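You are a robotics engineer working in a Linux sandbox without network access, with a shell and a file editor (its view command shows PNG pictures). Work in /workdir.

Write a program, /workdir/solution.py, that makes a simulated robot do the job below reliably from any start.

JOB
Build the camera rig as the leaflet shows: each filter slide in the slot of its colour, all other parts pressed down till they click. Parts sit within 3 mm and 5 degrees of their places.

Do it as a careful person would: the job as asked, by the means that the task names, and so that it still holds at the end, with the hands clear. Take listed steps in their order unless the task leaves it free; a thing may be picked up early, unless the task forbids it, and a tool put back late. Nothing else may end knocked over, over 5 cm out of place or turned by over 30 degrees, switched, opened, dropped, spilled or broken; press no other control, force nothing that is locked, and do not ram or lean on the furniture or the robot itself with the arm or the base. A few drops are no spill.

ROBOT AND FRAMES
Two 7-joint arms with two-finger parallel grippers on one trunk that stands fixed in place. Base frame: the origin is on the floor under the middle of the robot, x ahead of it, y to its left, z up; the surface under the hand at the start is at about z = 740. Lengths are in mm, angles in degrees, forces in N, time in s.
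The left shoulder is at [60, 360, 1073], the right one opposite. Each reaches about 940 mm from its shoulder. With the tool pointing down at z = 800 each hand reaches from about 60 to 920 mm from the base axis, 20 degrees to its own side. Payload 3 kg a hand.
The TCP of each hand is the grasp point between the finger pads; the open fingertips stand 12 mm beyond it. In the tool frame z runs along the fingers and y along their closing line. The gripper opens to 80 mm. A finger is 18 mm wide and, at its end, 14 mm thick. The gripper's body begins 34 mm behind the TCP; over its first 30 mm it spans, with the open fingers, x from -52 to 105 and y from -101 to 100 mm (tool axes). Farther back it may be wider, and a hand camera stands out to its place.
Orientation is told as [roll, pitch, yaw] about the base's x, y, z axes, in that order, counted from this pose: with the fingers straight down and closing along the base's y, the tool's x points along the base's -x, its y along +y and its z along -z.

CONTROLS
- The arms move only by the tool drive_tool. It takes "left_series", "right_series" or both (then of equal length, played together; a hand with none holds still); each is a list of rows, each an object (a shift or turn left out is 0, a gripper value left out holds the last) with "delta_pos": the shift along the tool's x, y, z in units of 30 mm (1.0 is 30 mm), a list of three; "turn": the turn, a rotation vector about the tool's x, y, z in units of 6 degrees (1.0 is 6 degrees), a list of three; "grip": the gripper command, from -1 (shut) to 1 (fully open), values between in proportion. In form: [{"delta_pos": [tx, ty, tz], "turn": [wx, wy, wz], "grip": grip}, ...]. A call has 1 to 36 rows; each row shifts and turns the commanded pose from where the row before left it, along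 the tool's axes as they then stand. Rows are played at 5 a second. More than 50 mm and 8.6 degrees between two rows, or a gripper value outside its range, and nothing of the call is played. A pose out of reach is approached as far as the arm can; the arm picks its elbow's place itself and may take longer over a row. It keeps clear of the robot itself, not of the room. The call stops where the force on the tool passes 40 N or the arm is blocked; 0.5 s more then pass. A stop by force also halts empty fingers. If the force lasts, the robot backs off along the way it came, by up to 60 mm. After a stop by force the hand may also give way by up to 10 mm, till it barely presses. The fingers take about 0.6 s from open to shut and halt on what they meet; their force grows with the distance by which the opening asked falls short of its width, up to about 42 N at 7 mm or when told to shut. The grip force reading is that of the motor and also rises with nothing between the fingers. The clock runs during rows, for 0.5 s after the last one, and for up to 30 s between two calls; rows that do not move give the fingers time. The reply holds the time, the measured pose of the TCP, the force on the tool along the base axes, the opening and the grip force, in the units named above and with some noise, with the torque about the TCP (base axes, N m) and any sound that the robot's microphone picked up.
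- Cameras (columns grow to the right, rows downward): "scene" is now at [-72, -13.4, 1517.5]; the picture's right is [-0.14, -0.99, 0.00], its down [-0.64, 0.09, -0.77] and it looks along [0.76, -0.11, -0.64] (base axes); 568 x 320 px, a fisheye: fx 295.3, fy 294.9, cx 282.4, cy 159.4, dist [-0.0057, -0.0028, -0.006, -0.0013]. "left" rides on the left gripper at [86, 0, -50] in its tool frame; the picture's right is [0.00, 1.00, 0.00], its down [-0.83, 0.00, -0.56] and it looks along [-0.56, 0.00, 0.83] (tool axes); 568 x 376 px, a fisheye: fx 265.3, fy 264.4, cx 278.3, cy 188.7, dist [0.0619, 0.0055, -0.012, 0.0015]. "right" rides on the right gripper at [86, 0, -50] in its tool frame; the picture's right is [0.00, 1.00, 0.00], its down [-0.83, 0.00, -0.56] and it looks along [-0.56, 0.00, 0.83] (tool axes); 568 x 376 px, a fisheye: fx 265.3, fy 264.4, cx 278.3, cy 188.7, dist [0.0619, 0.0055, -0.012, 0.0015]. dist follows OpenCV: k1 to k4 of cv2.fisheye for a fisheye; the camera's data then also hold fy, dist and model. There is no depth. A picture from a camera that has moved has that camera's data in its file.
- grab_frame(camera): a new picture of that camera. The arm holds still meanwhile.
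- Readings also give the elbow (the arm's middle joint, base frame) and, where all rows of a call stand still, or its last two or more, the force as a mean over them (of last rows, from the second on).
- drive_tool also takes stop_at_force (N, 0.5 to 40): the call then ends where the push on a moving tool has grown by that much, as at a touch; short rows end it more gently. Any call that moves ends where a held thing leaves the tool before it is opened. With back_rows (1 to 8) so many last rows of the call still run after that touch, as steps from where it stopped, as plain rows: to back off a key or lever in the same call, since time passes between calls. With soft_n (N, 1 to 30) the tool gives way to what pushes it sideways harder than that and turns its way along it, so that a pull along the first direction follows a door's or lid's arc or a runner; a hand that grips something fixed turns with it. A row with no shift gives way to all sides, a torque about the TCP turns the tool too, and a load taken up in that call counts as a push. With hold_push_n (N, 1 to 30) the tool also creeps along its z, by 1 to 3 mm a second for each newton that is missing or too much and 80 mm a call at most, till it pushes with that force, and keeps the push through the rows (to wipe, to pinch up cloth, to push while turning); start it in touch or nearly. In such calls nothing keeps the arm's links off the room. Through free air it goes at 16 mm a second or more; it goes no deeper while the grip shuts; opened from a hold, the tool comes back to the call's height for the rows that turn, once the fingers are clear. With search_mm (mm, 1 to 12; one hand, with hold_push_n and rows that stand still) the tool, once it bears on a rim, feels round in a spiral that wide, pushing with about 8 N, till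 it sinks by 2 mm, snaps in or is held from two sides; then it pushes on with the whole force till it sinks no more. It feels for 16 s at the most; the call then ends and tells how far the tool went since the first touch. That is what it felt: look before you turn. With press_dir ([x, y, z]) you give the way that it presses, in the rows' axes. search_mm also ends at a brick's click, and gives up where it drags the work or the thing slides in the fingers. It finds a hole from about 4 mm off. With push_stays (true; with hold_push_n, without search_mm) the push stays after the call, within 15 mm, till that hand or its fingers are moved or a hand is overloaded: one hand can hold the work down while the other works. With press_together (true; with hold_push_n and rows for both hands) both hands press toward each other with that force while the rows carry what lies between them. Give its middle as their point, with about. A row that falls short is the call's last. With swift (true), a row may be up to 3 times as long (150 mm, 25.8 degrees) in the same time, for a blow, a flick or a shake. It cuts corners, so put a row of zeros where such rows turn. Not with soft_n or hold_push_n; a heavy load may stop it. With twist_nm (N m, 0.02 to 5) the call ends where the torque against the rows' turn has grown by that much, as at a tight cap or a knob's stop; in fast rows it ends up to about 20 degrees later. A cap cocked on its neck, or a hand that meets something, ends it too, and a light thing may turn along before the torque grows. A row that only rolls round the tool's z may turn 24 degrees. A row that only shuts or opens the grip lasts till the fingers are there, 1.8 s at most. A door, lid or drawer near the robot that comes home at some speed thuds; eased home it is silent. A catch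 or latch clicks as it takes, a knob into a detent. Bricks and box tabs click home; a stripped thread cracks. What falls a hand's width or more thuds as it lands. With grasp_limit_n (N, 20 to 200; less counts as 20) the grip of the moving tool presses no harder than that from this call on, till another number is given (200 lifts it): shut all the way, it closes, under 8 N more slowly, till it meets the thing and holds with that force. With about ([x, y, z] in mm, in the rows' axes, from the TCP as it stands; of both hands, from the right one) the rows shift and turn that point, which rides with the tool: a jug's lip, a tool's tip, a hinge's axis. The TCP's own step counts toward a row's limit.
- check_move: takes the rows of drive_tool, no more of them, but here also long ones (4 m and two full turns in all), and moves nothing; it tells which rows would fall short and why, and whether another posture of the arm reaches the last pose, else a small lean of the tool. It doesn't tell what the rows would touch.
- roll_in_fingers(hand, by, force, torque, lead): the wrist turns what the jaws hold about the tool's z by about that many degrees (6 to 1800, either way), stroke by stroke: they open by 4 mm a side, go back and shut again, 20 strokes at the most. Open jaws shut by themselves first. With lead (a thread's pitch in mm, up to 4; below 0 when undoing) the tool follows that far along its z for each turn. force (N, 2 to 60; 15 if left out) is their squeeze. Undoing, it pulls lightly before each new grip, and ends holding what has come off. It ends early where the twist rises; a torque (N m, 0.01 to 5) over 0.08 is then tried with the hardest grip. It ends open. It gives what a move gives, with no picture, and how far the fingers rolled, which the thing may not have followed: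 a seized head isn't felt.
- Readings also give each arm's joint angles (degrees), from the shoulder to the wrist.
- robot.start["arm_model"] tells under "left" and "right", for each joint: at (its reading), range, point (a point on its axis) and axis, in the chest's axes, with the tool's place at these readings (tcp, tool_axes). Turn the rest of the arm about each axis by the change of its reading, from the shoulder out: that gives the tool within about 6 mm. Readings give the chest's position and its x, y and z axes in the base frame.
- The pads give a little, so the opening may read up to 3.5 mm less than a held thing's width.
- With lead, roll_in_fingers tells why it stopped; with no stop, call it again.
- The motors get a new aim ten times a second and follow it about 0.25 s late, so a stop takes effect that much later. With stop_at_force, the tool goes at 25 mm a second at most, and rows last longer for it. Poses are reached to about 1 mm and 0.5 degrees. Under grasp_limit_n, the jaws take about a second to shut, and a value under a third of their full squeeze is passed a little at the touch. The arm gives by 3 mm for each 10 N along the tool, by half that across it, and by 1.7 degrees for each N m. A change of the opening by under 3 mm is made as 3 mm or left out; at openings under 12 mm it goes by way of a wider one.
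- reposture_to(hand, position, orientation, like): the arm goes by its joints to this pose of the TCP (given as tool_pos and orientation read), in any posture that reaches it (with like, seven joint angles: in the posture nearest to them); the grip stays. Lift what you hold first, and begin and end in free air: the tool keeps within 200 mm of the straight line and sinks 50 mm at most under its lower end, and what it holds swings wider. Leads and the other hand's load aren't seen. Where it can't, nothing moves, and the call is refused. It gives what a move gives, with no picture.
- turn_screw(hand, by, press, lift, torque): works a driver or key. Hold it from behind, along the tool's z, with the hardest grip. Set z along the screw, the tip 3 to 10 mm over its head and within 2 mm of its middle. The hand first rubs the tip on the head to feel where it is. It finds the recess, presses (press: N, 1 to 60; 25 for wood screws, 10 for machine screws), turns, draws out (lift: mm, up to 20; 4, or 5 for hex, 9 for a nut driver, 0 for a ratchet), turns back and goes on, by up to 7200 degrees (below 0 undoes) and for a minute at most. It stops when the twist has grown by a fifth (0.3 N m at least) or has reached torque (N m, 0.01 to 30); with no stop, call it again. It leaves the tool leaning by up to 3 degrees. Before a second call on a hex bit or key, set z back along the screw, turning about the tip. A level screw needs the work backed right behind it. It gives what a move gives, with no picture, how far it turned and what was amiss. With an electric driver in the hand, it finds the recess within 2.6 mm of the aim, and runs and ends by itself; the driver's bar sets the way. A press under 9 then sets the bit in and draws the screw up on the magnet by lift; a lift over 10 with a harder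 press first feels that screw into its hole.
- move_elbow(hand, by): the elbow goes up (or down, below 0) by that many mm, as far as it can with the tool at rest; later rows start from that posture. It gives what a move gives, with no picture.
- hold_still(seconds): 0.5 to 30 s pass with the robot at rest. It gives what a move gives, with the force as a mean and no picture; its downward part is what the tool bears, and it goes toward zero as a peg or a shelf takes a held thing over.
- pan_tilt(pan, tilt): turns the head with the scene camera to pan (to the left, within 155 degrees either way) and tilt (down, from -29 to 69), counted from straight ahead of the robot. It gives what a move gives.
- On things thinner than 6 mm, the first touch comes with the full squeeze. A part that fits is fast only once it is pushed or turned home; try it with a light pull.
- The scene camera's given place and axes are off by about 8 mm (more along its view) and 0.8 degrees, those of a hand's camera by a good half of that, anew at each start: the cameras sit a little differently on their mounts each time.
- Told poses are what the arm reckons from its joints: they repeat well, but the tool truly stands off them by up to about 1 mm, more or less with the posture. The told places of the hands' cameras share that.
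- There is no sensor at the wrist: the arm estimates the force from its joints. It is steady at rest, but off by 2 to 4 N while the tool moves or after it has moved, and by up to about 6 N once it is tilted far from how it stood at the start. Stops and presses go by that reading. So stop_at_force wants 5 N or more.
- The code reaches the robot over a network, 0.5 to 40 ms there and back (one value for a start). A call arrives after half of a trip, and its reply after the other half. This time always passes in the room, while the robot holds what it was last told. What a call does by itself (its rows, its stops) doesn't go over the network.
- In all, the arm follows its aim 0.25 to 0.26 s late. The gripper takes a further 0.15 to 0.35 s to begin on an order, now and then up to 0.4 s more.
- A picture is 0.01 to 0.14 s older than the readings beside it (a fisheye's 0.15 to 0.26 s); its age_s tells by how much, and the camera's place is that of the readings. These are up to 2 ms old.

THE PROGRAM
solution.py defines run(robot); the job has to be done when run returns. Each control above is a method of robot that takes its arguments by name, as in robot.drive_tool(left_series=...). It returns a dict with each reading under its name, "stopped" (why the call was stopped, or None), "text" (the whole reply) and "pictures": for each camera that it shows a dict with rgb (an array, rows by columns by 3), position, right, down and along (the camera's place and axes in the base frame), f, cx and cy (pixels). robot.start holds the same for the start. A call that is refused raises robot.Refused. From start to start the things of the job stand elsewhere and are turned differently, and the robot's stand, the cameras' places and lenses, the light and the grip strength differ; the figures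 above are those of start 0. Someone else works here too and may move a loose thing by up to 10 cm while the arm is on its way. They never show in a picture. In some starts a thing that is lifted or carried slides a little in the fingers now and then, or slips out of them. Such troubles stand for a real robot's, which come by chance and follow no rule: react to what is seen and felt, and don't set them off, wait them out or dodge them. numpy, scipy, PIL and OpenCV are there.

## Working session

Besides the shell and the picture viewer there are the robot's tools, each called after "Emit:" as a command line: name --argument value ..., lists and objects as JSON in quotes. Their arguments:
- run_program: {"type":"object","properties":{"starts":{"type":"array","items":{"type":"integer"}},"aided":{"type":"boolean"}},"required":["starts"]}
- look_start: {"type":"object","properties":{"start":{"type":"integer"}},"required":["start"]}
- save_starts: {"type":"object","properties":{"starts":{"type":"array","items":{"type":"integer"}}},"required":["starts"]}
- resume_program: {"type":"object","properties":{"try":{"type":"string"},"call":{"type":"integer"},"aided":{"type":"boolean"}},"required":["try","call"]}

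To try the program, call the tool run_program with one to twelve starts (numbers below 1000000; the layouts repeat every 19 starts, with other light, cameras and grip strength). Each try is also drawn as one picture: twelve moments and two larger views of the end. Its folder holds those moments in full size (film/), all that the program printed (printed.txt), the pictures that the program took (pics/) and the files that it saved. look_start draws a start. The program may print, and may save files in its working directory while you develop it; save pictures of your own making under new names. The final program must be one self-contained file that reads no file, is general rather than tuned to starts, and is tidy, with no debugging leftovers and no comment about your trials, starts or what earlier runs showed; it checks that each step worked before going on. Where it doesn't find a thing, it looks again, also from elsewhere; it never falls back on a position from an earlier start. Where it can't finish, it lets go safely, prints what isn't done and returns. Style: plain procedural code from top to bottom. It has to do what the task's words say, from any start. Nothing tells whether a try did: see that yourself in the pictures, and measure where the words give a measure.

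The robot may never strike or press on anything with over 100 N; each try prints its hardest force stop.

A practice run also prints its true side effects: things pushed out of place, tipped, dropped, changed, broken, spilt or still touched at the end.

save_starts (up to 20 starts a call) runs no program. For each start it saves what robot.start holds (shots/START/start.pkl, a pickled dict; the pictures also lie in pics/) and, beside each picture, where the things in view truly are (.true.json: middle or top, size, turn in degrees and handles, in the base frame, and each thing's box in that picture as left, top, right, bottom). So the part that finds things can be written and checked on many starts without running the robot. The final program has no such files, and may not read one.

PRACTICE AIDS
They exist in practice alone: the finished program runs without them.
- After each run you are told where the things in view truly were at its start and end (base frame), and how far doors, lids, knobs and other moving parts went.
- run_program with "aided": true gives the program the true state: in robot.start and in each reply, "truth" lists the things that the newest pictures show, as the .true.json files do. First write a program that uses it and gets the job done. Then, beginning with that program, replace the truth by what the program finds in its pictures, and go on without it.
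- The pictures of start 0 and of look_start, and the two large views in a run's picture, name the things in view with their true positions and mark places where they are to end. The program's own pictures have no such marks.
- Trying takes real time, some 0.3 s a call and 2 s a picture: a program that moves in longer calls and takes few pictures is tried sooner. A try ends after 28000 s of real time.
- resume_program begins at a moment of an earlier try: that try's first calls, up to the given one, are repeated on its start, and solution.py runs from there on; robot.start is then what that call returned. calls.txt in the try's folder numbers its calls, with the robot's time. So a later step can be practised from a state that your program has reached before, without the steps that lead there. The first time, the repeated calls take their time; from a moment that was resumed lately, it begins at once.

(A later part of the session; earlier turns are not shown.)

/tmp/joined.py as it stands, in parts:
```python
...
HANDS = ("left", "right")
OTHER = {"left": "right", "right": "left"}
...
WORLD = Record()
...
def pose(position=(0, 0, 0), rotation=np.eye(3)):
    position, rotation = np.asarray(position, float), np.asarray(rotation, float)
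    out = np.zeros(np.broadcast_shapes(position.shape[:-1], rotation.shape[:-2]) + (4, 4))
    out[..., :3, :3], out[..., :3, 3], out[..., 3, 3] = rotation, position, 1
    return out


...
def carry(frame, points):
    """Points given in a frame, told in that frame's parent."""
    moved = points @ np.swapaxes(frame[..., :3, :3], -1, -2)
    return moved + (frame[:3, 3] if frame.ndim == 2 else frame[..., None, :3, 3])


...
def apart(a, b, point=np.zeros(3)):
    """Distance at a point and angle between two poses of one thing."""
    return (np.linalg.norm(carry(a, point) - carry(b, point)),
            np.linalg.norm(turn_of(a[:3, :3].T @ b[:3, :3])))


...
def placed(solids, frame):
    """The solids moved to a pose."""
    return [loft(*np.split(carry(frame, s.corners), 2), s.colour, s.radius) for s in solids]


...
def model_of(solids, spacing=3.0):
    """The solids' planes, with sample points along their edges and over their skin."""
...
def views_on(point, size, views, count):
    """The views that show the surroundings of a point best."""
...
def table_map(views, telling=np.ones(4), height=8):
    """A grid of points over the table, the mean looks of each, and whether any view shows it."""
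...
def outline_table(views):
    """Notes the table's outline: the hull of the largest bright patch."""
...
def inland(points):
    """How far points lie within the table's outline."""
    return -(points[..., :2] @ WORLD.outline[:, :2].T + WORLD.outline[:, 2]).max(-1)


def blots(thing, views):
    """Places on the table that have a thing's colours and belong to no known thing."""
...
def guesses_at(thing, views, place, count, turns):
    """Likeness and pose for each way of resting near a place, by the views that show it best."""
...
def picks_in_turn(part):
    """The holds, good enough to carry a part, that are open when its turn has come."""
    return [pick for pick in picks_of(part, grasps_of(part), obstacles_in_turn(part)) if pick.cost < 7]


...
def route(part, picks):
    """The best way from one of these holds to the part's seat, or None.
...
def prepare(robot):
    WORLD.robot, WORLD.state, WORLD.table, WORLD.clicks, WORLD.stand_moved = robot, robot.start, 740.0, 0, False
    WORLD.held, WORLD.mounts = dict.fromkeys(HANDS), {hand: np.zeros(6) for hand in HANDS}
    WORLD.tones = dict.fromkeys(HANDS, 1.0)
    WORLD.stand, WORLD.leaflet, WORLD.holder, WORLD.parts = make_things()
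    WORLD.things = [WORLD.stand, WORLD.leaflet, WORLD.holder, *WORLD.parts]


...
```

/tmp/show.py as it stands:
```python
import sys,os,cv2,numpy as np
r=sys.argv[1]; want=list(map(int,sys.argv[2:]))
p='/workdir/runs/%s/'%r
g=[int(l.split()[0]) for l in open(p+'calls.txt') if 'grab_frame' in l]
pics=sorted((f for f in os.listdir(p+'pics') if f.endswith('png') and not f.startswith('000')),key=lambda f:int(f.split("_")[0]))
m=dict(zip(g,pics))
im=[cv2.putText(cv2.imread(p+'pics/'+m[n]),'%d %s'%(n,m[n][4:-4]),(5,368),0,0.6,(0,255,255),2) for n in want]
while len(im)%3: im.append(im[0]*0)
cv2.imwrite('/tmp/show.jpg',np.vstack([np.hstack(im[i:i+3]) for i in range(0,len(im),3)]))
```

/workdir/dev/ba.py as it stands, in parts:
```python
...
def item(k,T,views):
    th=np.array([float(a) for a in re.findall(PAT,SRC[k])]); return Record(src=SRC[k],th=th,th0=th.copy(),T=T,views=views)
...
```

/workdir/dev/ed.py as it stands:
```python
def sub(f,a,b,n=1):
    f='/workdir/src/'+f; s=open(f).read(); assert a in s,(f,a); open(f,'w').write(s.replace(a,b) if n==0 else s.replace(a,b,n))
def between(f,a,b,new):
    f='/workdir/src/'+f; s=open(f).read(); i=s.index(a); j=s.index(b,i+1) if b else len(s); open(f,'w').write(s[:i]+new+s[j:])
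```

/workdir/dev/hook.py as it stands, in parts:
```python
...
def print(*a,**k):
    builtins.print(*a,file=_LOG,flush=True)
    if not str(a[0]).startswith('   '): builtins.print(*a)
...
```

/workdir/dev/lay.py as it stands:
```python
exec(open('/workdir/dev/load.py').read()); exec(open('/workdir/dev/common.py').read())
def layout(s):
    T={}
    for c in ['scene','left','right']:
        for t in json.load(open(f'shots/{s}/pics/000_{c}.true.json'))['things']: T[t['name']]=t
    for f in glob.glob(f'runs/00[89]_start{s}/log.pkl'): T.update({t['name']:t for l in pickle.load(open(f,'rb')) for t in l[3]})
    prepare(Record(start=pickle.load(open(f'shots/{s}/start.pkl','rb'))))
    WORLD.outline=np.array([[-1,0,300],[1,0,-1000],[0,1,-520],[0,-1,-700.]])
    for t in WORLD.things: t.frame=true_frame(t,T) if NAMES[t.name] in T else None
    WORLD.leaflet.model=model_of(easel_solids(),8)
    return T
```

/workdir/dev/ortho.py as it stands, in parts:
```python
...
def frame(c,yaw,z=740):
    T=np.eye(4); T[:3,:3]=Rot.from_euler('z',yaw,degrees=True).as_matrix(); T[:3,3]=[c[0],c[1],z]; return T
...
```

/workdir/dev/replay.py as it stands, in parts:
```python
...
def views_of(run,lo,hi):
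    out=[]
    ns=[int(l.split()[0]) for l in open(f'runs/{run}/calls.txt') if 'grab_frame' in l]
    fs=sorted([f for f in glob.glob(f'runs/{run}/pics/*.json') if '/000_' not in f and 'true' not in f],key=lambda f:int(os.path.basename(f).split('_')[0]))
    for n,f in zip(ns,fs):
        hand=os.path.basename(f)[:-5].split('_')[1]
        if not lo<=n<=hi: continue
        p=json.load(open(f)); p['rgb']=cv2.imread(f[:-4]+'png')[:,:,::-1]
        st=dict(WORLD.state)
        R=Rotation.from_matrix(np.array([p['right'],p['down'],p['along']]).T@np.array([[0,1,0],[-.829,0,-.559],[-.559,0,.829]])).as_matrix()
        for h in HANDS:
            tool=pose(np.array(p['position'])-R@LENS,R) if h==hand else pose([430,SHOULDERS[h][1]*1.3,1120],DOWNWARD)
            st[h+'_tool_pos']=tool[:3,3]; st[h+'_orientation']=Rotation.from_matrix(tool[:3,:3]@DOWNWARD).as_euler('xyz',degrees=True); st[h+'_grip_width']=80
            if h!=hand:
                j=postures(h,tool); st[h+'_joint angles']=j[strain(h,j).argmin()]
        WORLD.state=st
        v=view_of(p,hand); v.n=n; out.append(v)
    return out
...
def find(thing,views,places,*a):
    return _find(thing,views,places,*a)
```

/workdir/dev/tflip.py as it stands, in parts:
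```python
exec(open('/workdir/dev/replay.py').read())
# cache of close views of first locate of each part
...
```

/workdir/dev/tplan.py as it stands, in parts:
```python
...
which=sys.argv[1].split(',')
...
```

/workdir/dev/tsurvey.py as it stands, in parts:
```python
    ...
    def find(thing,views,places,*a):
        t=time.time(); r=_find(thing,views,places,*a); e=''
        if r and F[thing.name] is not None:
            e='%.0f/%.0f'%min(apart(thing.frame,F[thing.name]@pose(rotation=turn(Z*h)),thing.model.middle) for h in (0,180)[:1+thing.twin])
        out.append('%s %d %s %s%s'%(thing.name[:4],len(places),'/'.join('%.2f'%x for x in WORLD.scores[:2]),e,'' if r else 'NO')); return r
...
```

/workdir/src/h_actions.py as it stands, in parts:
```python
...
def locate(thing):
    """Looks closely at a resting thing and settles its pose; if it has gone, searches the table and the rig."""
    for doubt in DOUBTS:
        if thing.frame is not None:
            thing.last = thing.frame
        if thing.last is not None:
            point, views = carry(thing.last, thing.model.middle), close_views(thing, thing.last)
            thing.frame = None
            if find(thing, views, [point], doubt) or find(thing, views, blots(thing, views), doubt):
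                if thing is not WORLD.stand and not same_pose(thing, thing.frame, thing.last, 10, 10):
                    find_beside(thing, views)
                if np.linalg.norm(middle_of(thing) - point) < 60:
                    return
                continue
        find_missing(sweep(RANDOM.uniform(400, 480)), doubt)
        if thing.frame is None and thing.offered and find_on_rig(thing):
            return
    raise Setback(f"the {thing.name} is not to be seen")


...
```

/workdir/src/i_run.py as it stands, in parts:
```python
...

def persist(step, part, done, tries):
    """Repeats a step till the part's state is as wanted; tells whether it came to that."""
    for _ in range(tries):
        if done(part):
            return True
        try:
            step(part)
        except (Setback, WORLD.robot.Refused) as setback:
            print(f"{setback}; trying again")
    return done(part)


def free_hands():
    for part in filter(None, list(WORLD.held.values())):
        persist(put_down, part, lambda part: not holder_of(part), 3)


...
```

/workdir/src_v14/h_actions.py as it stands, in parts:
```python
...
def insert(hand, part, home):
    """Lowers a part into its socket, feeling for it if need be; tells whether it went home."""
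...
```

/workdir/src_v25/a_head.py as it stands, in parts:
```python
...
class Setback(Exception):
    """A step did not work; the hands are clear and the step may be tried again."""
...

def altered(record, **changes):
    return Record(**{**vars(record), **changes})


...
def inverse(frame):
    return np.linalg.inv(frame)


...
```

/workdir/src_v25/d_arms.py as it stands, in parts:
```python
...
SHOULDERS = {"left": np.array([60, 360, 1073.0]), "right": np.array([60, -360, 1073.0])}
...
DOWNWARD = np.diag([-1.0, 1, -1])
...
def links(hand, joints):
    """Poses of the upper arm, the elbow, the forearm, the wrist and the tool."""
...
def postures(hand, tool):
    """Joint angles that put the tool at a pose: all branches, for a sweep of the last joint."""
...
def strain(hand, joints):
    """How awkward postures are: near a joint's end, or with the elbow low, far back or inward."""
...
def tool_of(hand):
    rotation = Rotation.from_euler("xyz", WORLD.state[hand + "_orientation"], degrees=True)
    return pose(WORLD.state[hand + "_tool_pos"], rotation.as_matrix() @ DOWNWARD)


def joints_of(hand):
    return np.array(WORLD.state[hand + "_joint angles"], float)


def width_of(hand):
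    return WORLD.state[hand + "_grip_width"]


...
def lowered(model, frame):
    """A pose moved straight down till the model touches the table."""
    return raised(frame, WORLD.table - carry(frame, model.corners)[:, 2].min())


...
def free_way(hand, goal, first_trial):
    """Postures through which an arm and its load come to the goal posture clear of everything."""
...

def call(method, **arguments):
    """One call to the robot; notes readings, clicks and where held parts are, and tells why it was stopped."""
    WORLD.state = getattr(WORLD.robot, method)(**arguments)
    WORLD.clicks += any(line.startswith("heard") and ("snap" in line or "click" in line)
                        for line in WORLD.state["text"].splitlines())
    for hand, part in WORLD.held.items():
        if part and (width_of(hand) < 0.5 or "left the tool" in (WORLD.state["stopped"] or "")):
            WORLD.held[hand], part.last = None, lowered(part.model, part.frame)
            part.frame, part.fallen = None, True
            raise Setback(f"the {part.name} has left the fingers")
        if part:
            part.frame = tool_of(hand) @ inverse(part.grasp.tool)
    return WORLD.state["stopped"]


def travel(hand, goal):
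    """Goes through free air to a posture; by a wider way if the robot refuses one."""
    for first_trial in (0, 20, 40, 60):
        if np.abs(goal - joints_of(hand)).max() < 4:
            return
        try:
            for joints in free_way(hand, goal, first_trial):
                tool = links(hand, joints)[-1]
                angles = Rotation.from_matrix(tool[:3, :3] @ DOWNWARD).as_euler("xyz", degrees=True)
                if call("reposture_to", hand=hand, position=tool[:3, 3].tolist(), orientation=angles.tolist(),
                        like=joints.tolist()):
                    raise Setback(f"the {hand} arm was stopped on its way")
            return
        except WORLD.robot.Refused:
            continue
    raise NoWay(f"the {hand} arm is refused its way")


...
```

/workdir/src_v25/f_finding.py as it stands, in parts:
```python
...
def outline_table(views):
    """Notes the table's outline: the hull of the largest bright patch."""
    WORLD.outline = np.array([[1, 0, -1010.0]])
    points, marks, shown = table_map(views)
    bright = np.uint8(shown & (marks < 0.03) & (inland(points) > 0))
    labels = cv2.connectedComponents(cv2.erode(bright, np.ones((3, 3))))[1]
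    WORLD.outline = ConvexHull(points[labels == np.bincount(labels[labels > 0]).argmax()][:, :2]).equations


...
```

```bash
cd /workdir && nproc && cat > dev/tleaf2.py <<'EOF'
exec(open('/workdir/dev/replay.py').read())
_fit=fit; LAST=[]; LK=[]
def fit(*a,**k):
    LAST.append(_fit(*a,**k)); return LAST[-1]
_likeness=likeness
def likeness(thing,frames,*a):
    r=_likeness(thing,frames,*a)
    if len(a)==1: LK.append((round(r[0].item(),2),round(LAST[-1][1],2)))
    return r
for run in sys.argv[1:]:
    s=int(run.split('start')[1]); layout(s%19); F={t.name:t.frame for t in WORLD.things}; prepare(Record(start=WORLD.state))
    ns=[int(l.split()[0]) for l in open(f'runs/{run}/calls.txt') if 'grab_frame' in l]
    V=views_of(run,0,ns[7]); outline_table(V); out=[]
    for t in (WORLD.stand,WORLD.leaflet):
        LK.clear(); b=blots(t,V); r=find(t,V,b)
        e='%.0f/%.0f'%apart(t.frame,F[t.name],t.model.middle) if r and F[t.name] is not None else '-'
        near=min(np.linalg.norm(p[:2]-carry(F[t.name],t.model.middle)[:2]) for p in b) if F[t.name] is not None else -1
        out.append('%s %s n%d near%.0f %s err %s'%(t.name,r,len(b),near,sorted(LK,key=lambda x:-sum(x))[:2],e))
    print(run[4:],s%19,' | '.join(out).replace('np.float64',''),flush=True)
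EOF
ls runs | grep -E '^02[678]_' | xargs -P 4 -n 3 python3 dev/tleaf2.py 2>&1 | sort -k2 -n
```

```text
2
start114 0 stand True n24 near43 [(0.92, (0.4)), (0.87, (0.28))] err 10/1 | leaflet True n21 near49 [(0.91, (0.55))] err 8/1
start133 0 stand True n24 near44 [(0.91, (0.34)), (0.88, (0.25))] err 3/2 | leaflet True n24 near13 [(0.9, (0.38))] err 3/1
start115 1 stand True n24 near52 [(0.87, (0.29)), (0.81, (0.22))] err 6/1 | leaflet True n24 near67 [(0.86, (0.32))] err 9/3
start116 2 stand True n24 near28 [(0.93, (0.46)), (0.88, (0.3))] err 3/1 | leaflet True n24 near71 [(0.9, (0.56))] err 8/1
start117 3 stand True n24 near38 [(0.91, (0.42)), (0.87, (0.3))] err 6/1 | leaflet True n24 near9 [(0.91, (0.5))] err 3/1
start98 3 stand True n24 near48 [(0.87, (0.33)), (0.84, (0.26))] err 5/1 | leaflet True n24 near50 [(0.87, (0.4))] err 5/1
start118 4 stand True n24 near34 [(0.91, (0.47)), (0.81, (0.33))] err 6/1 | leaflet True n22 near15 [(0.86, (0.41))] err 3/1
start99 4 stand True n24 near40 [(0.88, (0.34)), (0.82, (0.23))] err 2/1 | leaflet True n24 near15 [(0.86, (0.41))] err 1/2
start100 5 stand True n24 near35 [(0.91, (0.35)), (0.84, (0.23))] err 6/1 | leaflet True n20 near6 [(0.89, (0.38))] err 6/1
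start119 5 stand True n24 near31 [(0.92, (0.45)), (0.86, (0.28))] err 6/1 | leaflet True n24 near12 [(0.9, (0.54))] err 10/1
start101 6 stand True n24 near32 [(0.92, (0.41)), (0.82, (0.24))] err 9/0 | leaflet True n22 near35 [(0.91, (0.59))] err 7/1
start120 6 stand True n24 near33 [(0.9, (0.33)), (0.85, (0.25))] err 3/0 | leaflet True n21 near32 [(0.89, (0.35))] err 5/1
start102 7 stand True n24 near39 [(0.91, (0.45)), (0.86, (0.34))] err 2/1 | leaflet True n24 near13 [(0.71, (0.56)), (0.55, (0.07))] err 4/0
start121 7 stand True n24 near39 [(0.89, (0.37)), (0.81, (0.25))] err 3/0 | leaflet True n18 near15 [(0.65, (0.37)), (0.52, (0.07))] err 9/2
start103 8 stand True n24 near26 [(0.92, (0.44)), (0.83, (0.29))] err 3/1 | leaflet True n24 near61 [(0.89, (0.39))] err 5/1
start122 8 stand True n24 near25 [(0.89, (0.3)), (0.85, (0.24))] err 5/1 | leaflet True n24 near64 [(0.88, (0.41))] err 10/3
start104 9 stand True n24 near36 [(0.86, (0.32)), (0.82, (0.24))] err 3/0 | leaflet True n24 near48 [(0.92, (0.53))] err 3/1
start123 9 stand True n24 near39 [(0.87, (0.38)), (0.82, (0.22))] err 3/0 | leaflet False n20 near11 [(0.59, (0.12)), (0.51, (0.1))] err -
start142 9 stand True n24 near32 [(0.86, (0.3)), (0.82, (0.19))] err 8/1 | leaflet True n24 near24 [(0.92, (0.59))] err 4/2
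start105 10 stand True n24 near38 [(0.92, (0.41)), (0.87, (0.26))] err 4/1 | leaflet True n24 near67 [(0.91, (0.47))] err 10/2
start124 10 stand True n24 near29 [(0.9, (0.32)), (0.85, (0.2))] err 5/0 | leaflet True n24 near15 [(0.92, (0.54))] err 6/2
start106 11 stand True n24 near33 [(0.87, (0.28)), (0.86, (0.23))] err 8/1 | leaflet True n24 near4 [(0.89, (0.52))] err 9/1
start125 11 stand True n24 near32 [(0.83, (0.22)), (0.77, (0.17))] err 9/2 | leaflet True n24 near23 [(0.91, (0.36))] err 6/1
start144 11 stand True n24 near42 [(0.84, (0.25)), (0.82, (0.21))] err 5/2 | leaflet True n24 near15 [(0.89, (0.42))] err 6/1
start107 12 stand True n24 near36 [(0.86, (0.31)), (0.83, (0.23))] err 7/1 | leaflet True n23 near11 [(0.91, (0.56))] err 12/1
start126 12 stand True n24 near42 [(0.89, (0.37)), (0.85, (0.23))] err 7/0 | leaflet True n24 near11 [(0.91, (0.61))] err 5/2
start108 13 stand True n24 near35 [(0.86, (0.34)), (0.8, (0.22))] err 5/0 | leaflet True n22 near43 [(0.88, (0.51))] err 6/0
start127 13 stand True n24 near40 [(0.87, (0.37)), (0.82, (0.26))] err 8/1 | leaflet True n24 near43 [(0.89, (0.49))] err 8/1
start146 13 stand True n24 near42 [(0.86, (0.29)), (0.82, (0.21))] err 7/1 | leaflet True n23 near21 [(0.88, (0.38))] err 8/1
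start109 14 stand True n24 near35 [(0.91, (0.37)), (0.85, (0.27))] err 10/1 | leaflet True n22 near56 [(0.88, (0.36))] err 10/3
start128 14 stand True n24 near39 [(0.92, (0.41)), (0.86, (0.26))] err 7/1 | leaflet True n24 near49 [(0.91, (0.49))] err 6/1
start110 15 stand True n24 near19 [(0.89, (0.36)), (0.85, (0.24))] err 9/0 | leaflet True n24 near-1 [(0.89, (0.41))] err -
start111 16 stand True n24 near42 [(0.91, (0.41)), (0.85, (0.28))] err 4/1 | leaflet True n24 near-1 [(0.91, (0.49))] err -
start112 17 stand True n24 near38 [(0.9, (0.31)), (0.87, (0.24))] err 3/1 | leaflet True n24 near69 [(0.9, (0.46))] err 5/2
start113 18 stand True n24 near40 [(0.91, (0.32)), (0.88, (0.24))] err 4/1 | leaflet True n24 near15 [(0.9, (0.42))] err 12/2
start132 18 stand True n24 near42 [(0.91, (0.4)), (0.85, (0.25))] err 10/1 | leaflet True n24 near12 [(0.9, (0.54))] err 10/1
```

```bash
cd /workdir && python3 /tmp/show.py 028_start123 9 12 25 28 && cp /tmp/show.jpg /tmp/a.jpg && python3 - <<'EOF'
import subprocess,cv2,numpy as np
def g(run,idx):
    ns=[l.split()[0] for l in open(f'/workdir/runs/{run}/calls.txt') if 'grab_frame' in l]
    subprocess.run(['python3','/tmp/show.py',run]+[ns[i] for i in idx]); return cv2.imread('/tmp/show.jpg')
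cv2.imwrite('/tmp/show.jpg',np.vstack([g('028_start123',[1,2,6]),g('028_start142',[1,2,6]),g('028_start121',[1,2,6])]))
EOF
```

```text
(no output)
```

View /tmp/show.jpg

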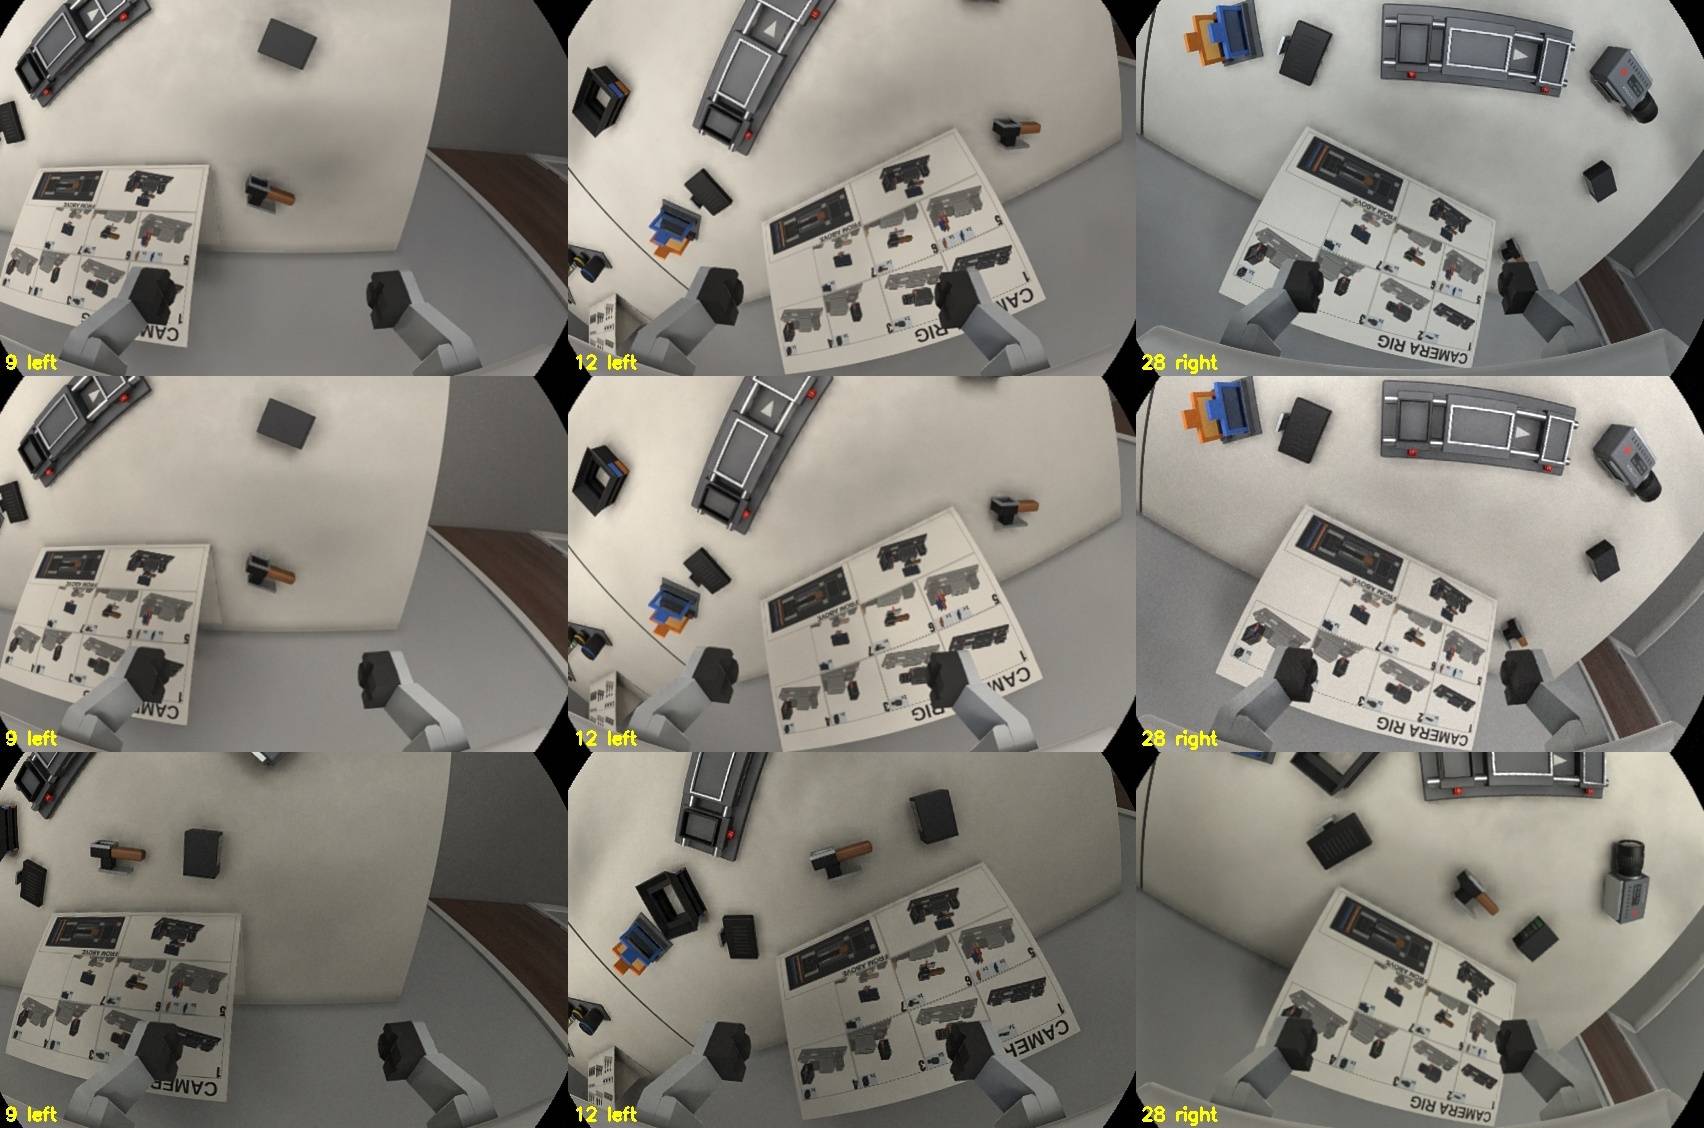

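```bash
cd /workdir && cat > /tmp/dbg.py <<'EOF'
exec(open('/workdir/dev/replay.py').read())
ims=[]
for run in sys.argv[1:]:
    s=int(run.split('start')[1]); layout(s%19); F={t.name:t.frame for t in WORLD.things}; prepare(Record(start=WORLD.state))
    ns=[int(l.split()[0]) for l in open(f'runs/{run}/calls.txt') if 'grab_frame' in l]
    V=views_of(run,0,ns[7]); outline_table(V)
    t=WORLD.stand; find(t,V,blots(t,V)); t=WORLD.leaflet
    true=carry(F['leaflet'],t.model.middle); print(run,'true',true,'inland',inland(true),'like',likeness(t,[F['leaflet']],views_on(true,t.model.size,V,4))[0])
    b=blots(t,V)
    sc=[max(sc for sc,_ in guesses_at(t,V,p,2,9)) for p in b]
    for i in np.argsort(sc)[::-1][:7]: print('  ',b[i],round(sc[i],2),np.linalg.norm(b[i][:2]-true[:2]).round())
    i=np.argmin([np.linalg.norm(p[:2]-true[:2]) for p in b]); print('  nearest',b[i],sc[i],[v.n for v in views_on(b[i],t.model.size,V,3)])
    pts,marks,shown=table_map(V)
    im=cv2.cvtColor((255-255*np.clip(marks,0,1)).astype(np.uint8),cv2.COLOR_GRAY2BGR); im[~shown]=(200,120,120); im[np.abs(inland(pts))<5]=(0,0,255)
    ims.append(cv2.resize(im,None,fx=3,fy=3,interpolation=cv2.INTER_NEAREST)[::-1,::-1])
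cv2.imwrite('/tmp/show.jpg',np.hstack(ims))
EOF
python3 /tmp/dbg.py 028_start123 028_start142 028_start121
```

```text
028_start123 true [900.25 -25.5  785.47] inland 8.834692860830273 like [[0.68]]
   [532. 232. 748.] 0.72 449.0
   [ 756. -256.  748.] 0.68 272.0
   [508. 176. 748.] 0.66 441.0
   [508. 352. 748.] 0.62 544.0
   [892. -32. 748.] 0.62 11.0
   [508. 288. 748.] 0.62 502.0
   [908. 104. 748.] 0.6 130.0
  nearest [892. -32. 748.] 0.61966175 [28, 12, 25]
028_start142 true [900.25 -25.5  785.47] inland 95.75 like [[0.9]]
   [972. -56. 748.] 0.86 78.0
   [908. -48. 748.] 0.85 24.0
   [924. 104. 748.] 0.85 132.0
   [948. 160. 748.] 0.84 192.0
   [ 932. -104.  748.] 0.84 85.0
   [ 932. -168.  748.] 0.83 146.0
   [ 764. -264.  748.] 0.69 275.0
  nearest [908. -48. 748.] 0.85025454 [28, 12, 25]
028_start121 true [886.4   31.09 785.47] inland 18.93324016382519 like [[0.64]]
   [908. 160. 748.] 0.68 131.0
   [884.  16. 748.] 0.66 15.0
   [772. 208. 748.] 0.65 211.0
   [ 700. -344.  748.] 0.61 419.0
   [ 788. -184.  748.] 0.59 237.0
   [764.  48. 748.] 0.56 124.0
   [ 636. -216.  748.] 0.56 352.0
  nearest [884.  16. 748.] 0.65757036 [12, 28, 9]
```

View /tmp/show.jpg

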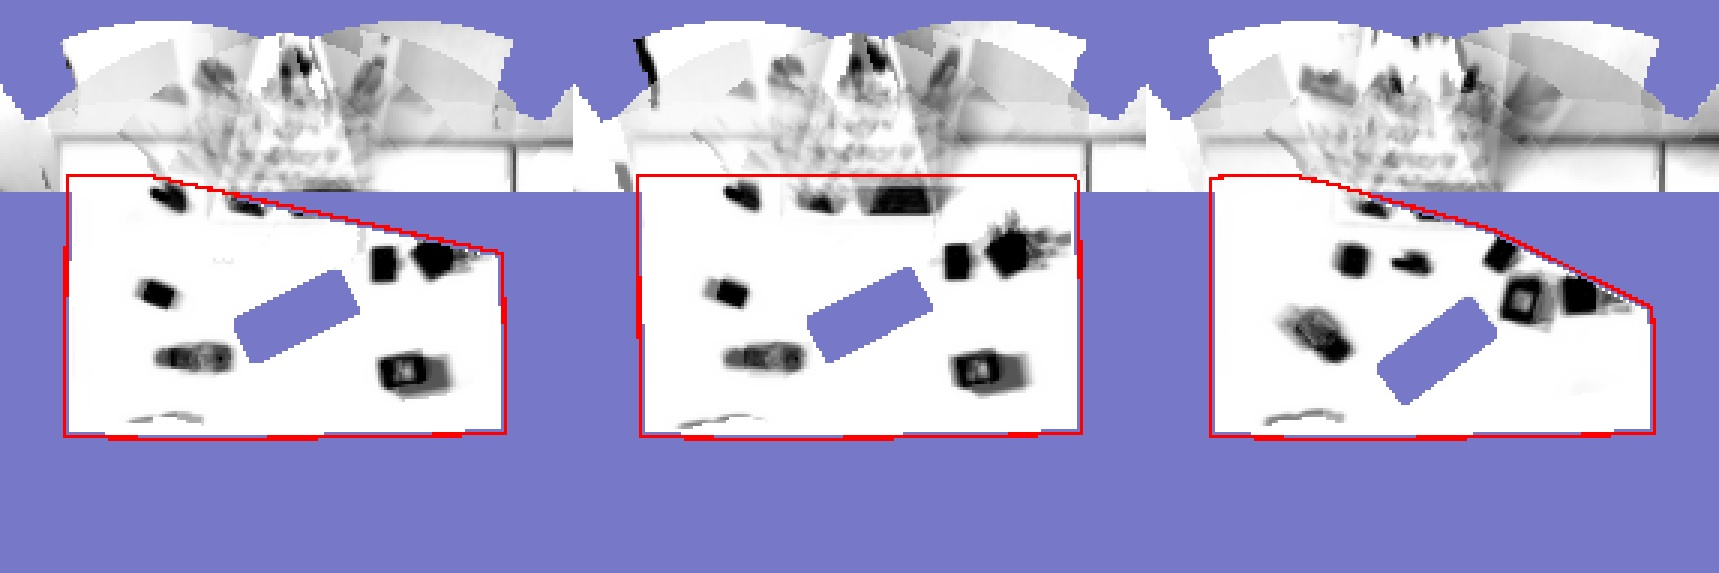

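```bash
cd /workdir && cp -r src src_v27 && python3 - <<'EOF'
import sys; sys.path.insert(0,'/workdir/dev')
from ed import *
sub('f_finding.py','''    """Notes the table's outline: the hull of the largest bright patch."""
    WORLD.outline = np.array([[1, 0, -1010.0]])
''','''    """Notes the table's outline: the rectangle round the largest bright patch, out to the end of the arms' reach."""
    WORLD.outline = np.array([[1, 0, -1005.0]])
''')
sub('f_finding.py','''    WORLD.outline = ConvexHull(points[labels == np.bincount(labels[labels > 0]).argmax()][:, :2]).equations
''','''    patch = np.float32(points[labels == np.bincount(labels[labels > 0]).argmax()][:, :2])
    sides = ConvexHull(cv2.boxPoints(cv2.minAreaRect(patch))).equations
    WORLD.outline = np.vstack([WORLD.outline, sides[sides[:, 0] < 0.7]])
''')
sub('a_head.py','''def altered(''','''class Missing(Setback):
    """A thing was not found in a search of the whole table."""


def altered(''')
sub('f_finding.py','''    raise Setback(f"the {thing.name} is not to be seen")''','''    raise Missing(f"the {thing.name} is not to be seen")''')
between('i_run.py','def persist(','def free_hands','''def persist(step, part, done, tries):
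    """Repeats a step till the part's state is as wanted; tells whether it came to that.

    A search of the whole table that finds nothing counts as ten tries.
    """
    while tries > 0 and not done(part):
        tries -= 1
        try:
            step(part)
        except (Setback, WORLD.robot.Refused) as setback:
            print(f"Setback: {setback}.")
            tries -= 9 * isinstance(setback, Missing)
    return done(part)


''')
between('d_arms.py','def call(','def travel','''def call(method, **arguments):
    """One call to the robot; notes readings, clicks and where a held part is, and tells why it was stopped."""
    WORLD.state = getattr(WORLD.robot, method)(**arguments)
    WORLD.clicks += any(line.startswith("heard") and ("snap" in line or "click" in line)
                        for line in WORLD.state["text"].splitlines())
    stopped = WORLD.state["stopped"]
    for hand, part in WORLD.held.items():
        if part:
            part.frame = tool_of(hand) @ inverse(part.grasp.tool)
            if width_of(hand) < 0.5 or "left the tool" in (stopped or ""):
                raise Setback(note_slip(hand, part))
    return stopped


def note_slip(hand, part):
    """Feels whether a part that has slipped is gone or still caught in the fingers; notes and tells which."""
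    WORLD.state = WORLD.robot.hold_still(seconds=2)
    if width_of(hand) > 0.5 and WORLD.state[hand + "_grasp_force"] > 10:
        part.grasp.exact = False
        return f"the {part.name} has slipped in the fingers"
    WORLD.held[hand], part.last = None, lowered(part.model, part.frame)
    part.frame, part.fallen = None, True
    return f"the {part.name} has left the fingers"


''')
EOF
ls runs | grep -E '^02[678]_' | xargs -P 2 -n 6 python3 dev/tleaf2.py 2>&1 | sort -k2 -n | cut -c1-170; cat dev/tplan.py
```

```text
start114 0 stand True n24 near43 [(0.92, (0.4)), (0.87, (0.28))] err 10/1 | leaflet True n21 near49 [(0.91, (0.55))] err 8/1
start133 0 stand True n24 near44 [(0.91, (0.34)), (0.88, (0.25))] err 3/2 | leaflet True n23 near13 [(0.9, (0.38))] err 3/2
start115 1 stand True n24 near40 [(0.87, (0.28)), (0.82, (0.21))] err 6/1 | leaflet True n24 near67 [(0.86, (0.27))] err 7/3
start116 2 stand True n24 near28 [(0.93, (0.46)), (0.88, (0.3))] err 3/1 | leaflet True n24 near68 [(0.9, (0.56))] err 8/1
start117 3 stand True n24 near38 [(0.91, (0.42)), (0.87, (0.3))] err 6/1 | leaflet True n24 near9 [(0.91, (0.5))] err 3/1
start98 3 stand True n24 near48 [(0.87, (0.33)), (0.84, (0.26))] err 5/1 | leaflet True n24 near50 [(0.87, (0.4))] err 5/1
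start118 4 stand True n24 near34 [(0.91, (0.47)), (0.81, (0.33))] err 6/1 | leaflet True n23 near15 [(0.86, (0.41))] err 3/1
start99 4 stand True n24 near40 [(0.88, (0.34)), (0.82, (0.23))] err 2/1 | leaflet True n24 near15 [(0.86, (0.41))] err 1/2
start100 5 stand True n24 near35 [(0.91, (0.35)), (0.84, (0.23))] err 6/1 | leaflet True n21 near6 [(0.89, (0.38))] err 6/1
start119 5 stand True n24 near31 [(0.92, (0.45)), (0.86, (0.28))] err 6/1 | leaflet True n24 near12 [(0.9, (0.54))] err 10/1
start101 6 stand True n24 near32 [(0.92, (0.41)), (0.82, (0.24))] err 9/0 | leaflet True n22 near35 [(0.91, (0.59))] err 7/1
start120 6 stand True n24 near33 [(0.9, (0.33)), (0.85, (0.25))] err 3/0 | leaflet True n21 near32 [(0.89, (0.35))] err 5/1
start102 7 stand True n24 near39 [(0.91, (0.45)), (0.86, (0.34))] err 2/1 | leaflet True n24 near23 [(0.91, (0.56))] err 4/0
start121 7 stand True n24 near39 [(0.89, (0.37)), (0.81, (0.25))] err 3/0 | leaflet True n24 near31 [(0.88, (0.37))] err 8/2
start103 8 stand True n24 near26 [(0.92, (0.44)), (0.88, (0.27))] err 3/1 | leaflet True n24 near61 [(0.89, (0.39))] err 5/1
start122 8 stand True n24 near25 [(0.89, (0.3)), (0.85, (0.24))] err 5/1 | leaflet True n24 near64 [(0.88, (0.41))] err 10/3
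start104 9 stand True n24 near36 [(0.86, (0.32)), (0.82, (0.24))] err 3/0 | leaflet True n24 near48 [(0.92, (0.53))] err 3/1
start123 9 stand True n24 near39 [(0.87, (0.38)), (0.79, (0.23))] err 3/0 | leaflet True n24 near7 [(0.93, (0.57))] err 6/2
start142 9 stand True n24 near32 [(0.86, (0.3)), (0.82, (0.19))] err 8/1 | leaflet True n24 near24 [(0.92, (0.59))] err 4/2
start105 10 stand True n24 near38 [(0.92, (0.42)), (0.87, (0.26))] err 4/1 | leaflet True n24 near67 [(0.91, (0.48))] err 10/2
start124 10 stand True n24 near29 [(0.9, (0.32)), (0.85, (0.2))] err 5/0 | leaflet True n24 near15 [(0.92, (0.54))] err 6/2
start106 11 stand True n24 near33 [(0.87, (0.28)), (0.86, (0.23))] err 8/1 | leaflet True n24 near4 [(0.89, (0.52))] err 9/1
start125 11 stand True n24 near32 [(0.83, (0.22)), (0.79, (0.16))] err 9/2 | leaflet True n24 near15 [(0.91, (0.35))] err 6/1
start144 11 stand True n24 near42 [(0.84, (0.25)), (0.82, (0.21))] err 5/2 | leaflet True n24 near15 [(0.89, (0.42))] err 6/1
start107 12 stand True n24 near36 [(0.86, (0.31)), (0.83, (0.23))] err 7/1 | leaflet True n23 near11 [(0.91, (0.56))] err 12/1
start126 12 stand True n24 near42 [(0.89, (0.36)), (0.85, (0.23))] err 7/0 | leaflet True n24 near11 [(0.91, (0.61))] err 5/2
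start108 13 stand True n24 near35 [(0.86, (0.34)), (0.8, (0.22))] err 5/0 | leaflet True n24 near8 [(0.88, (0.53))] err 12/2
start127 13 stand True n24 near59 [(0.87, (0.37)), (0.82, (0.26))] err 8/1 | leaflet True n24 near46 [(0.89, (0.49))] err 8/1
start146 13 stand True n24 near42 [(0.86, (0.29)), (0.82, (0.21))] err 7/1 | leaflet True n23 near46 [(0.88, (0.38))] err 8/1
start109 14 stand True n24 near35 [(0.91, (0.37)), (0.86, (0.27))] err 10/1 | leaflet True n22 near56 [(0.88, (0.36))] err 10/3
start128 14 stand True n24 near39 [(0.92, (0.41)), (0.86, (0.26))] err 7/1 | leaflet True n23 near49 [(0.91, (0.49))] err 6/1
start110 15 stand True n24 near19 [(0.89, (0.36)), (0.85, (0.24))] err 9/0 | leaflet True n24 near-1 [(0.89, (0.41))] err -
start111 16 stand True n24 near42 [(0.91, (0.41)), (0.85, (0.28))] err 4/1 | leaflet True n24 near-1 [(0.91, (0.49))] err -
start112 17 stand True n24 near38 [(0.9, (0.31)), (0.87, (0.24))] err 3/1 | leaflet True n24 near69 [(0.9, (0.46))] err 5/2
start113 18 stand True n24 near40 [(0.91, (0.32)), (0.88, (0.24))] err 4/1 | leaflet True n24 near15 [(0.89, (0.42))] err 12/2
start132 18 stand True n24 near42 [(0.91, (0.4)), (0.85, (0.25))] err 10/1 | leaflet True n24 near12 [(0.9, (0.54))] err 10/1
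exec(open('/workdir/dev/lay.py').read())
which=sys.argv[1].split(',')
d=lambda h:'%s %s %s o%d c%.1f'%(h.hand,h.grasp.tool[:3,3].round(),h.grasp.tool[:3,2].round(1),h.opening,h.cost)
for s in (map(int,sys.argv[2:]) if len(sys.argv)>2 else range(19)):
    try: layout(s)
    except Exception as e: print(s,'no layout',e); continue
    if WORLD.stand.frame is None: continue
    for p in WORLD.parts:
        if p.frame is None or not (p.name in which or which==['all']): continue
        t=time.time(); r=route(p,picks_in_turn(p))
        print(s,p.name,*(['cost %.1f'%r.cost,d(r.pick),'->',d(r.next),'room %.0f'%between_hands(r.pick,r.next) if r.meeting else ''] if r else ['NONE']),'%.1fs'%(time.time()-t),flush=True)Traceback (most recent call last):
  File "<stdin>", line 18, in <module>
  File "/workdir/dev/ed.py", line 2, in sub
    f='/workdir/src/'+f; s=open(f).read(); assert a in s,(f,a); open(f,'w').write(s.replace(a,b) if n==0 else s.replace(a,b,n))
                                                  ^^^^^^
AssertionError: ('/workdir/src/f_finding.py', '    raise Setback(f"the {thing.name} is not to be seen")')
```

```bash
cd /workdir && python3 - <<'EOF'
import sys; sys.path.insert(0,'/workdir/dev')
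from ed import *
sub('h_actions.py','''    raise Setback(f"the {thing.name} is not to be seen")''','''    raise Missing(f"the {thing.name} is not to be seen")''')
between('i_run.py','def persist(','def free_hands','''def persist(step, part, done, tries):
    """Repeats a step till the part's state is as wanted; tells whether it came to that.

    A search of the whole table that finds nothing counts as ten tries.
    """
    while tries > 0 and not done(part):
        tries -= 1
        try:
            step(part)
        except (Setback, WORLD.robot.Refused) as setback:
            print(f"Setback: {setback}.")
            tries -= 9 * isinstance(setback, Missing)
    return done(part)


''')
between('d_arms.py','def call(','def travel','''def call(method, **arguments):
    """One call to the robot; notes readings, clicks and where a held part is, and tells why it was stopped."""
    WORLD.state = getattr(WORLD.robot, method)(**arguments)
    WORLD.clicks += any(line.startswith("heard") and ("snap" in line or "click" in line)
                        for line in WORLD.state["text"].splitlines())
    stopped = WORLD.state["stopped"]
    for hand, part in WORLD.held.items():
        if part:
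            part.frame = tool_of(hand) @ inverse(part.grasp.tool)
            if width_of(hand) < 0.5 or "left the tool" in (stopped or ""):
                raise Setback(note_slip(hand, part))
    return stopped


def note_slip(hand, part):
    """Feels whether a part that has slipped is gone or still caught in the fingers; notes and tells which."""
    WORLD.state = WORLD.robot.hold_still(seconds=2)
    if width_of(hand) > 0.5 and WORLD.state[hand + "_grasp_force"] > 10:
        part.grasp.exact = False
        return f"the {part.name} has slipped in the fingers"
    WORLD.held[hand], part.last = None, lowered(part.model, part.frame)
    part.frame, part.fallen = None, True
    return f"the {part.name} has left the fingers"


''')
EOF
diff -r src src_v27 | head -90
cat > dev/tpaths.py <<'EOF'
exec(open('/workdir/dev/lay.py').read())
def put(hand,j):
    t=links(hand,j)[-1]; st=WORLD.state=dict(WORLD.state)
    st[hand+'_joint angles']=j; st[hand+'_tool_pos']=t[:3,3]; st[hand+'_orientation']=Rotation.from_matrix(t[:3,:3]@DOWNWARD).as_euler('xyz',degrees=True)
def parked(hand):
    j=postures(hand,pose([430,SHOULDERS[hand][1]*1.3,1120],DOWNWARD)); put(hand,j[strain(hand,j).argmin()])
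def leg(part,hold,a,b,tag):
    parked(OTHER[hold.hand]); put(hold.hand,a); WORLD.held=dict.fromkeys(HANDS); WORLD.held[hold.hand]=part; part.grasp=hold.grasp
    t=time.time()
    try: way=[a]+free_way(hold.hand,b,0)
    except NoWay: WORLD.held=dict.fromkeys(HANDS); return print(s,part.name,tag,'NOWAY')
    J=np.vstack([np.linspace(p,q,10) for p,q in zip(way,way[1:])]); M=carry(links(hold.hand,J)[-1]@inverse(hold.grasp.tool),part.model.middle[None])[:,0]
    h=M[:,2]-740; il=inland(M); WORLD.held=dict.fromkeys(HANDS)
    rows.append((h.max(),il.min(),(il/(h+40)).min(),np.mean(il<0.6*h+40),len(way)-1,np.abs(np.diff(way,axis=0)).max(1).sum(),time.time()-t,h.mean()))
rows=[]
for s in map(int,sys.argv[1:]):
    try: layout(s)
    except Exception as e: continue
    WORLD.outline=np.array([[-1,0,315],[1,0,-1005],[0,1,-590],[0,-1,-580.]])
    if WORLD.stand.frame is None: continue
    for p in WORLD.parts:
        for h in HANDS: parked(h)
        r=p.frame is not None and route(p,picks_in_turn(p))
        if r and hasattr(r.next,'joints'):
            if r.meeting:
                leg(p,r.pick,r.pick.joints[2],r.meeting.give,'a')
                j=postures(r.next.hand,r.meeting.frame@r.next.grasp.tool); j=j[np.abs(j-r.meeting.take).max(1).argmin()]
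                leg(p,r.next,j,r.next.joints[2],'b')
            else: leg(p,r.pick,r.pick.joints[2],r.next.joints[2],'d')
        WORLD.stand.model=model_of(WORLD.stand.model.solids+placed(p.model.solids,p.seat),4); p.built,p.frame=True,None
R=np.array(rows); print(len(R),'legs; cols: hmax inlandmin ratio sharerisky calls deg cpu hmean')
for q in (5,25,50,75,95): print(q,np.percentile(R,q,axis=0))
print('mean',R.mean(0))
EOF
(python3 dev/tpaths.py 0 1 2 3 4 5 6 7 8 > /tmp/p1.txt 2>&1 & python3 dev/tpaths.py 9 10 11 12 13 14 17 18 > /tmp/p2.txt 2>&1; wait); cat /tmp/p1.txt /tmp/p2.txt
```

```text
diff -r src/a_head.py src_v27/a_head.py
33,36d32
< class Missing(Setback):
<     """A thing was not found in a search of the whole table."""
< 
< 
diff -r src/d_arms.py src_v27/d_arms.py
207c207
<     """One call to the robot; notes readings, clicks and where a held part is, and tells why it was stopped."""
---
>     """One call to the robot; notes readings, clicks and where held parts are, and tells why it was stopped."""
211d210
<     stopped = WORLD.state["stopped"]
212a212,215
>         if part and (width_of(hand) < 0.5 or "left the tool" in (WORLD.state["stopped"] or "")):
>             WORLD.held[hand], part.last = None, lowered(part.model, part.frame)
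>             part.frame, part.fallen = None, True
>             raise Setback(f"the {part.name} has left the fingers")
215,228c218
<             if width_of(hand) < 0.5 or "left the tool" in (stopped or ""):
<                 raise Setback(note_slip(hand, part))
<     return stopped
< 
< 
< def note_slip(hand, part):
<     """Feels whether a part that has slipped is gone or still caught in the fingers; notes and tells which."""
<     WORLD.state = WORLD.robot.hold_still(seconds=2)
<     if width_of(hand) > 0.5 and WORLD.state[hand + "_grasp_force"] > 10:
<         part.grasp.exact = False
<         return f"the {part.name} has slipped in the fingers"
<     WORLD.held[hand], part.last = None, lowered(part.model, part.frame)
<     part.frame, part.fallen = None, True
<     return f"the {part.name} has left the fingers"
---
>     return WORLD.state["stopped"]
diff -r src/f_finding.py src_v27/f_finding.py
74,75c74,75
<     """Notes the table's outline: the rectangle round the largest bright patch, out to the end of the arms' reach."""
<     WORLD.outline = np.array([[1, 0, -1005.0]])
---
>     """Notes the table's outline: the hull of the largest bright patch."""
>     WORLD.outline = np.array([[1, 0, -1010.0]])
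79,81c79
<     patch = np.float32(points[labels == np.bincount(labels[labels > 0]).argmax()][:, :2])
<     sides = ConvexHull(cv2.boxPoints(cv2.minAreaRect(patch))).equations
<     WORLD.outline = np.vstack([WORLD.outline, sides[sides[:, 0] < 0.7]])
---
>     WORLD.outline = ConvexHull(points[labels == np.bincount(labels[labels > 0]).argmax()][:, :2]).equations
diff -r src/h_actions.py src_v27/h_actions.py
45c45
<     raise Missing(f"the {thing.name} is not to be seen")
---
>     raise Setback(f"the {thing.name} is not to be seen")
diff -r src/i_run.py src_v27/i_run.py
48,53c48,51
<     """Repeats a step till the part's state is as wanted; tells whether it came to that.
< 
<     A search of the whole table that finds nothing counts as ten tries.
<     """
<     while tries > 0 and not done(part):
<         tries -= 1
---
>     """Repeats a step till the part's state is as wanted; tells whether it came to that."""
>     for _ in range(tries):
>         if done(part):
>             return True
57,58c55
<             print(f"Setback: {setback}.")
<             tries -= 9 * isinstance(setback, Missing)
---
>             print(f"{setback}; trying again")
98 legs; cols: hmax inlandmin ratio sharerisky calls deg cpu hmean
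5 [183.8   85.8    0.39   0.     2.    54.98   0.03 137.65]
25 [211.19 131.59   0.59   0.     3.    87.94   0.14 177.95]
50 [241.61 186.3    0.77   0.     4.   114.38   0.28 192.71]
75 [276.07 218.89   0.96   0.1    4.   144.     0.76 224.34]
95 [346.71 280.02   1.25   0.53   4.15 204.45   4.25 257.38]
mean [250.13 178.08   0.79   0.1    3.58 119.82   0.79 198.72]
80 legs; cols: hmax inlandmin ratio sharerisky calls deg cpu hmean
5 [183.79  61.9    0.3    0.     2.    41.65   0.08 140.21]
25 [217.87 141.     0.57   0.     3.    77.38   0.16 173.84]
50 [242.3  165.     0.79   0.     4.   108.49   0.32 196.93]
75 [282.62 212.9    0.97   0.11   4.   141.68   0.64 231.36]
95 [387.96 245.     1.21   0.5    5.   185.86   3.94 267.53]
mean [254.94 171.02   0.77   0.09   3.45 111.8    0.78 200.04]
```

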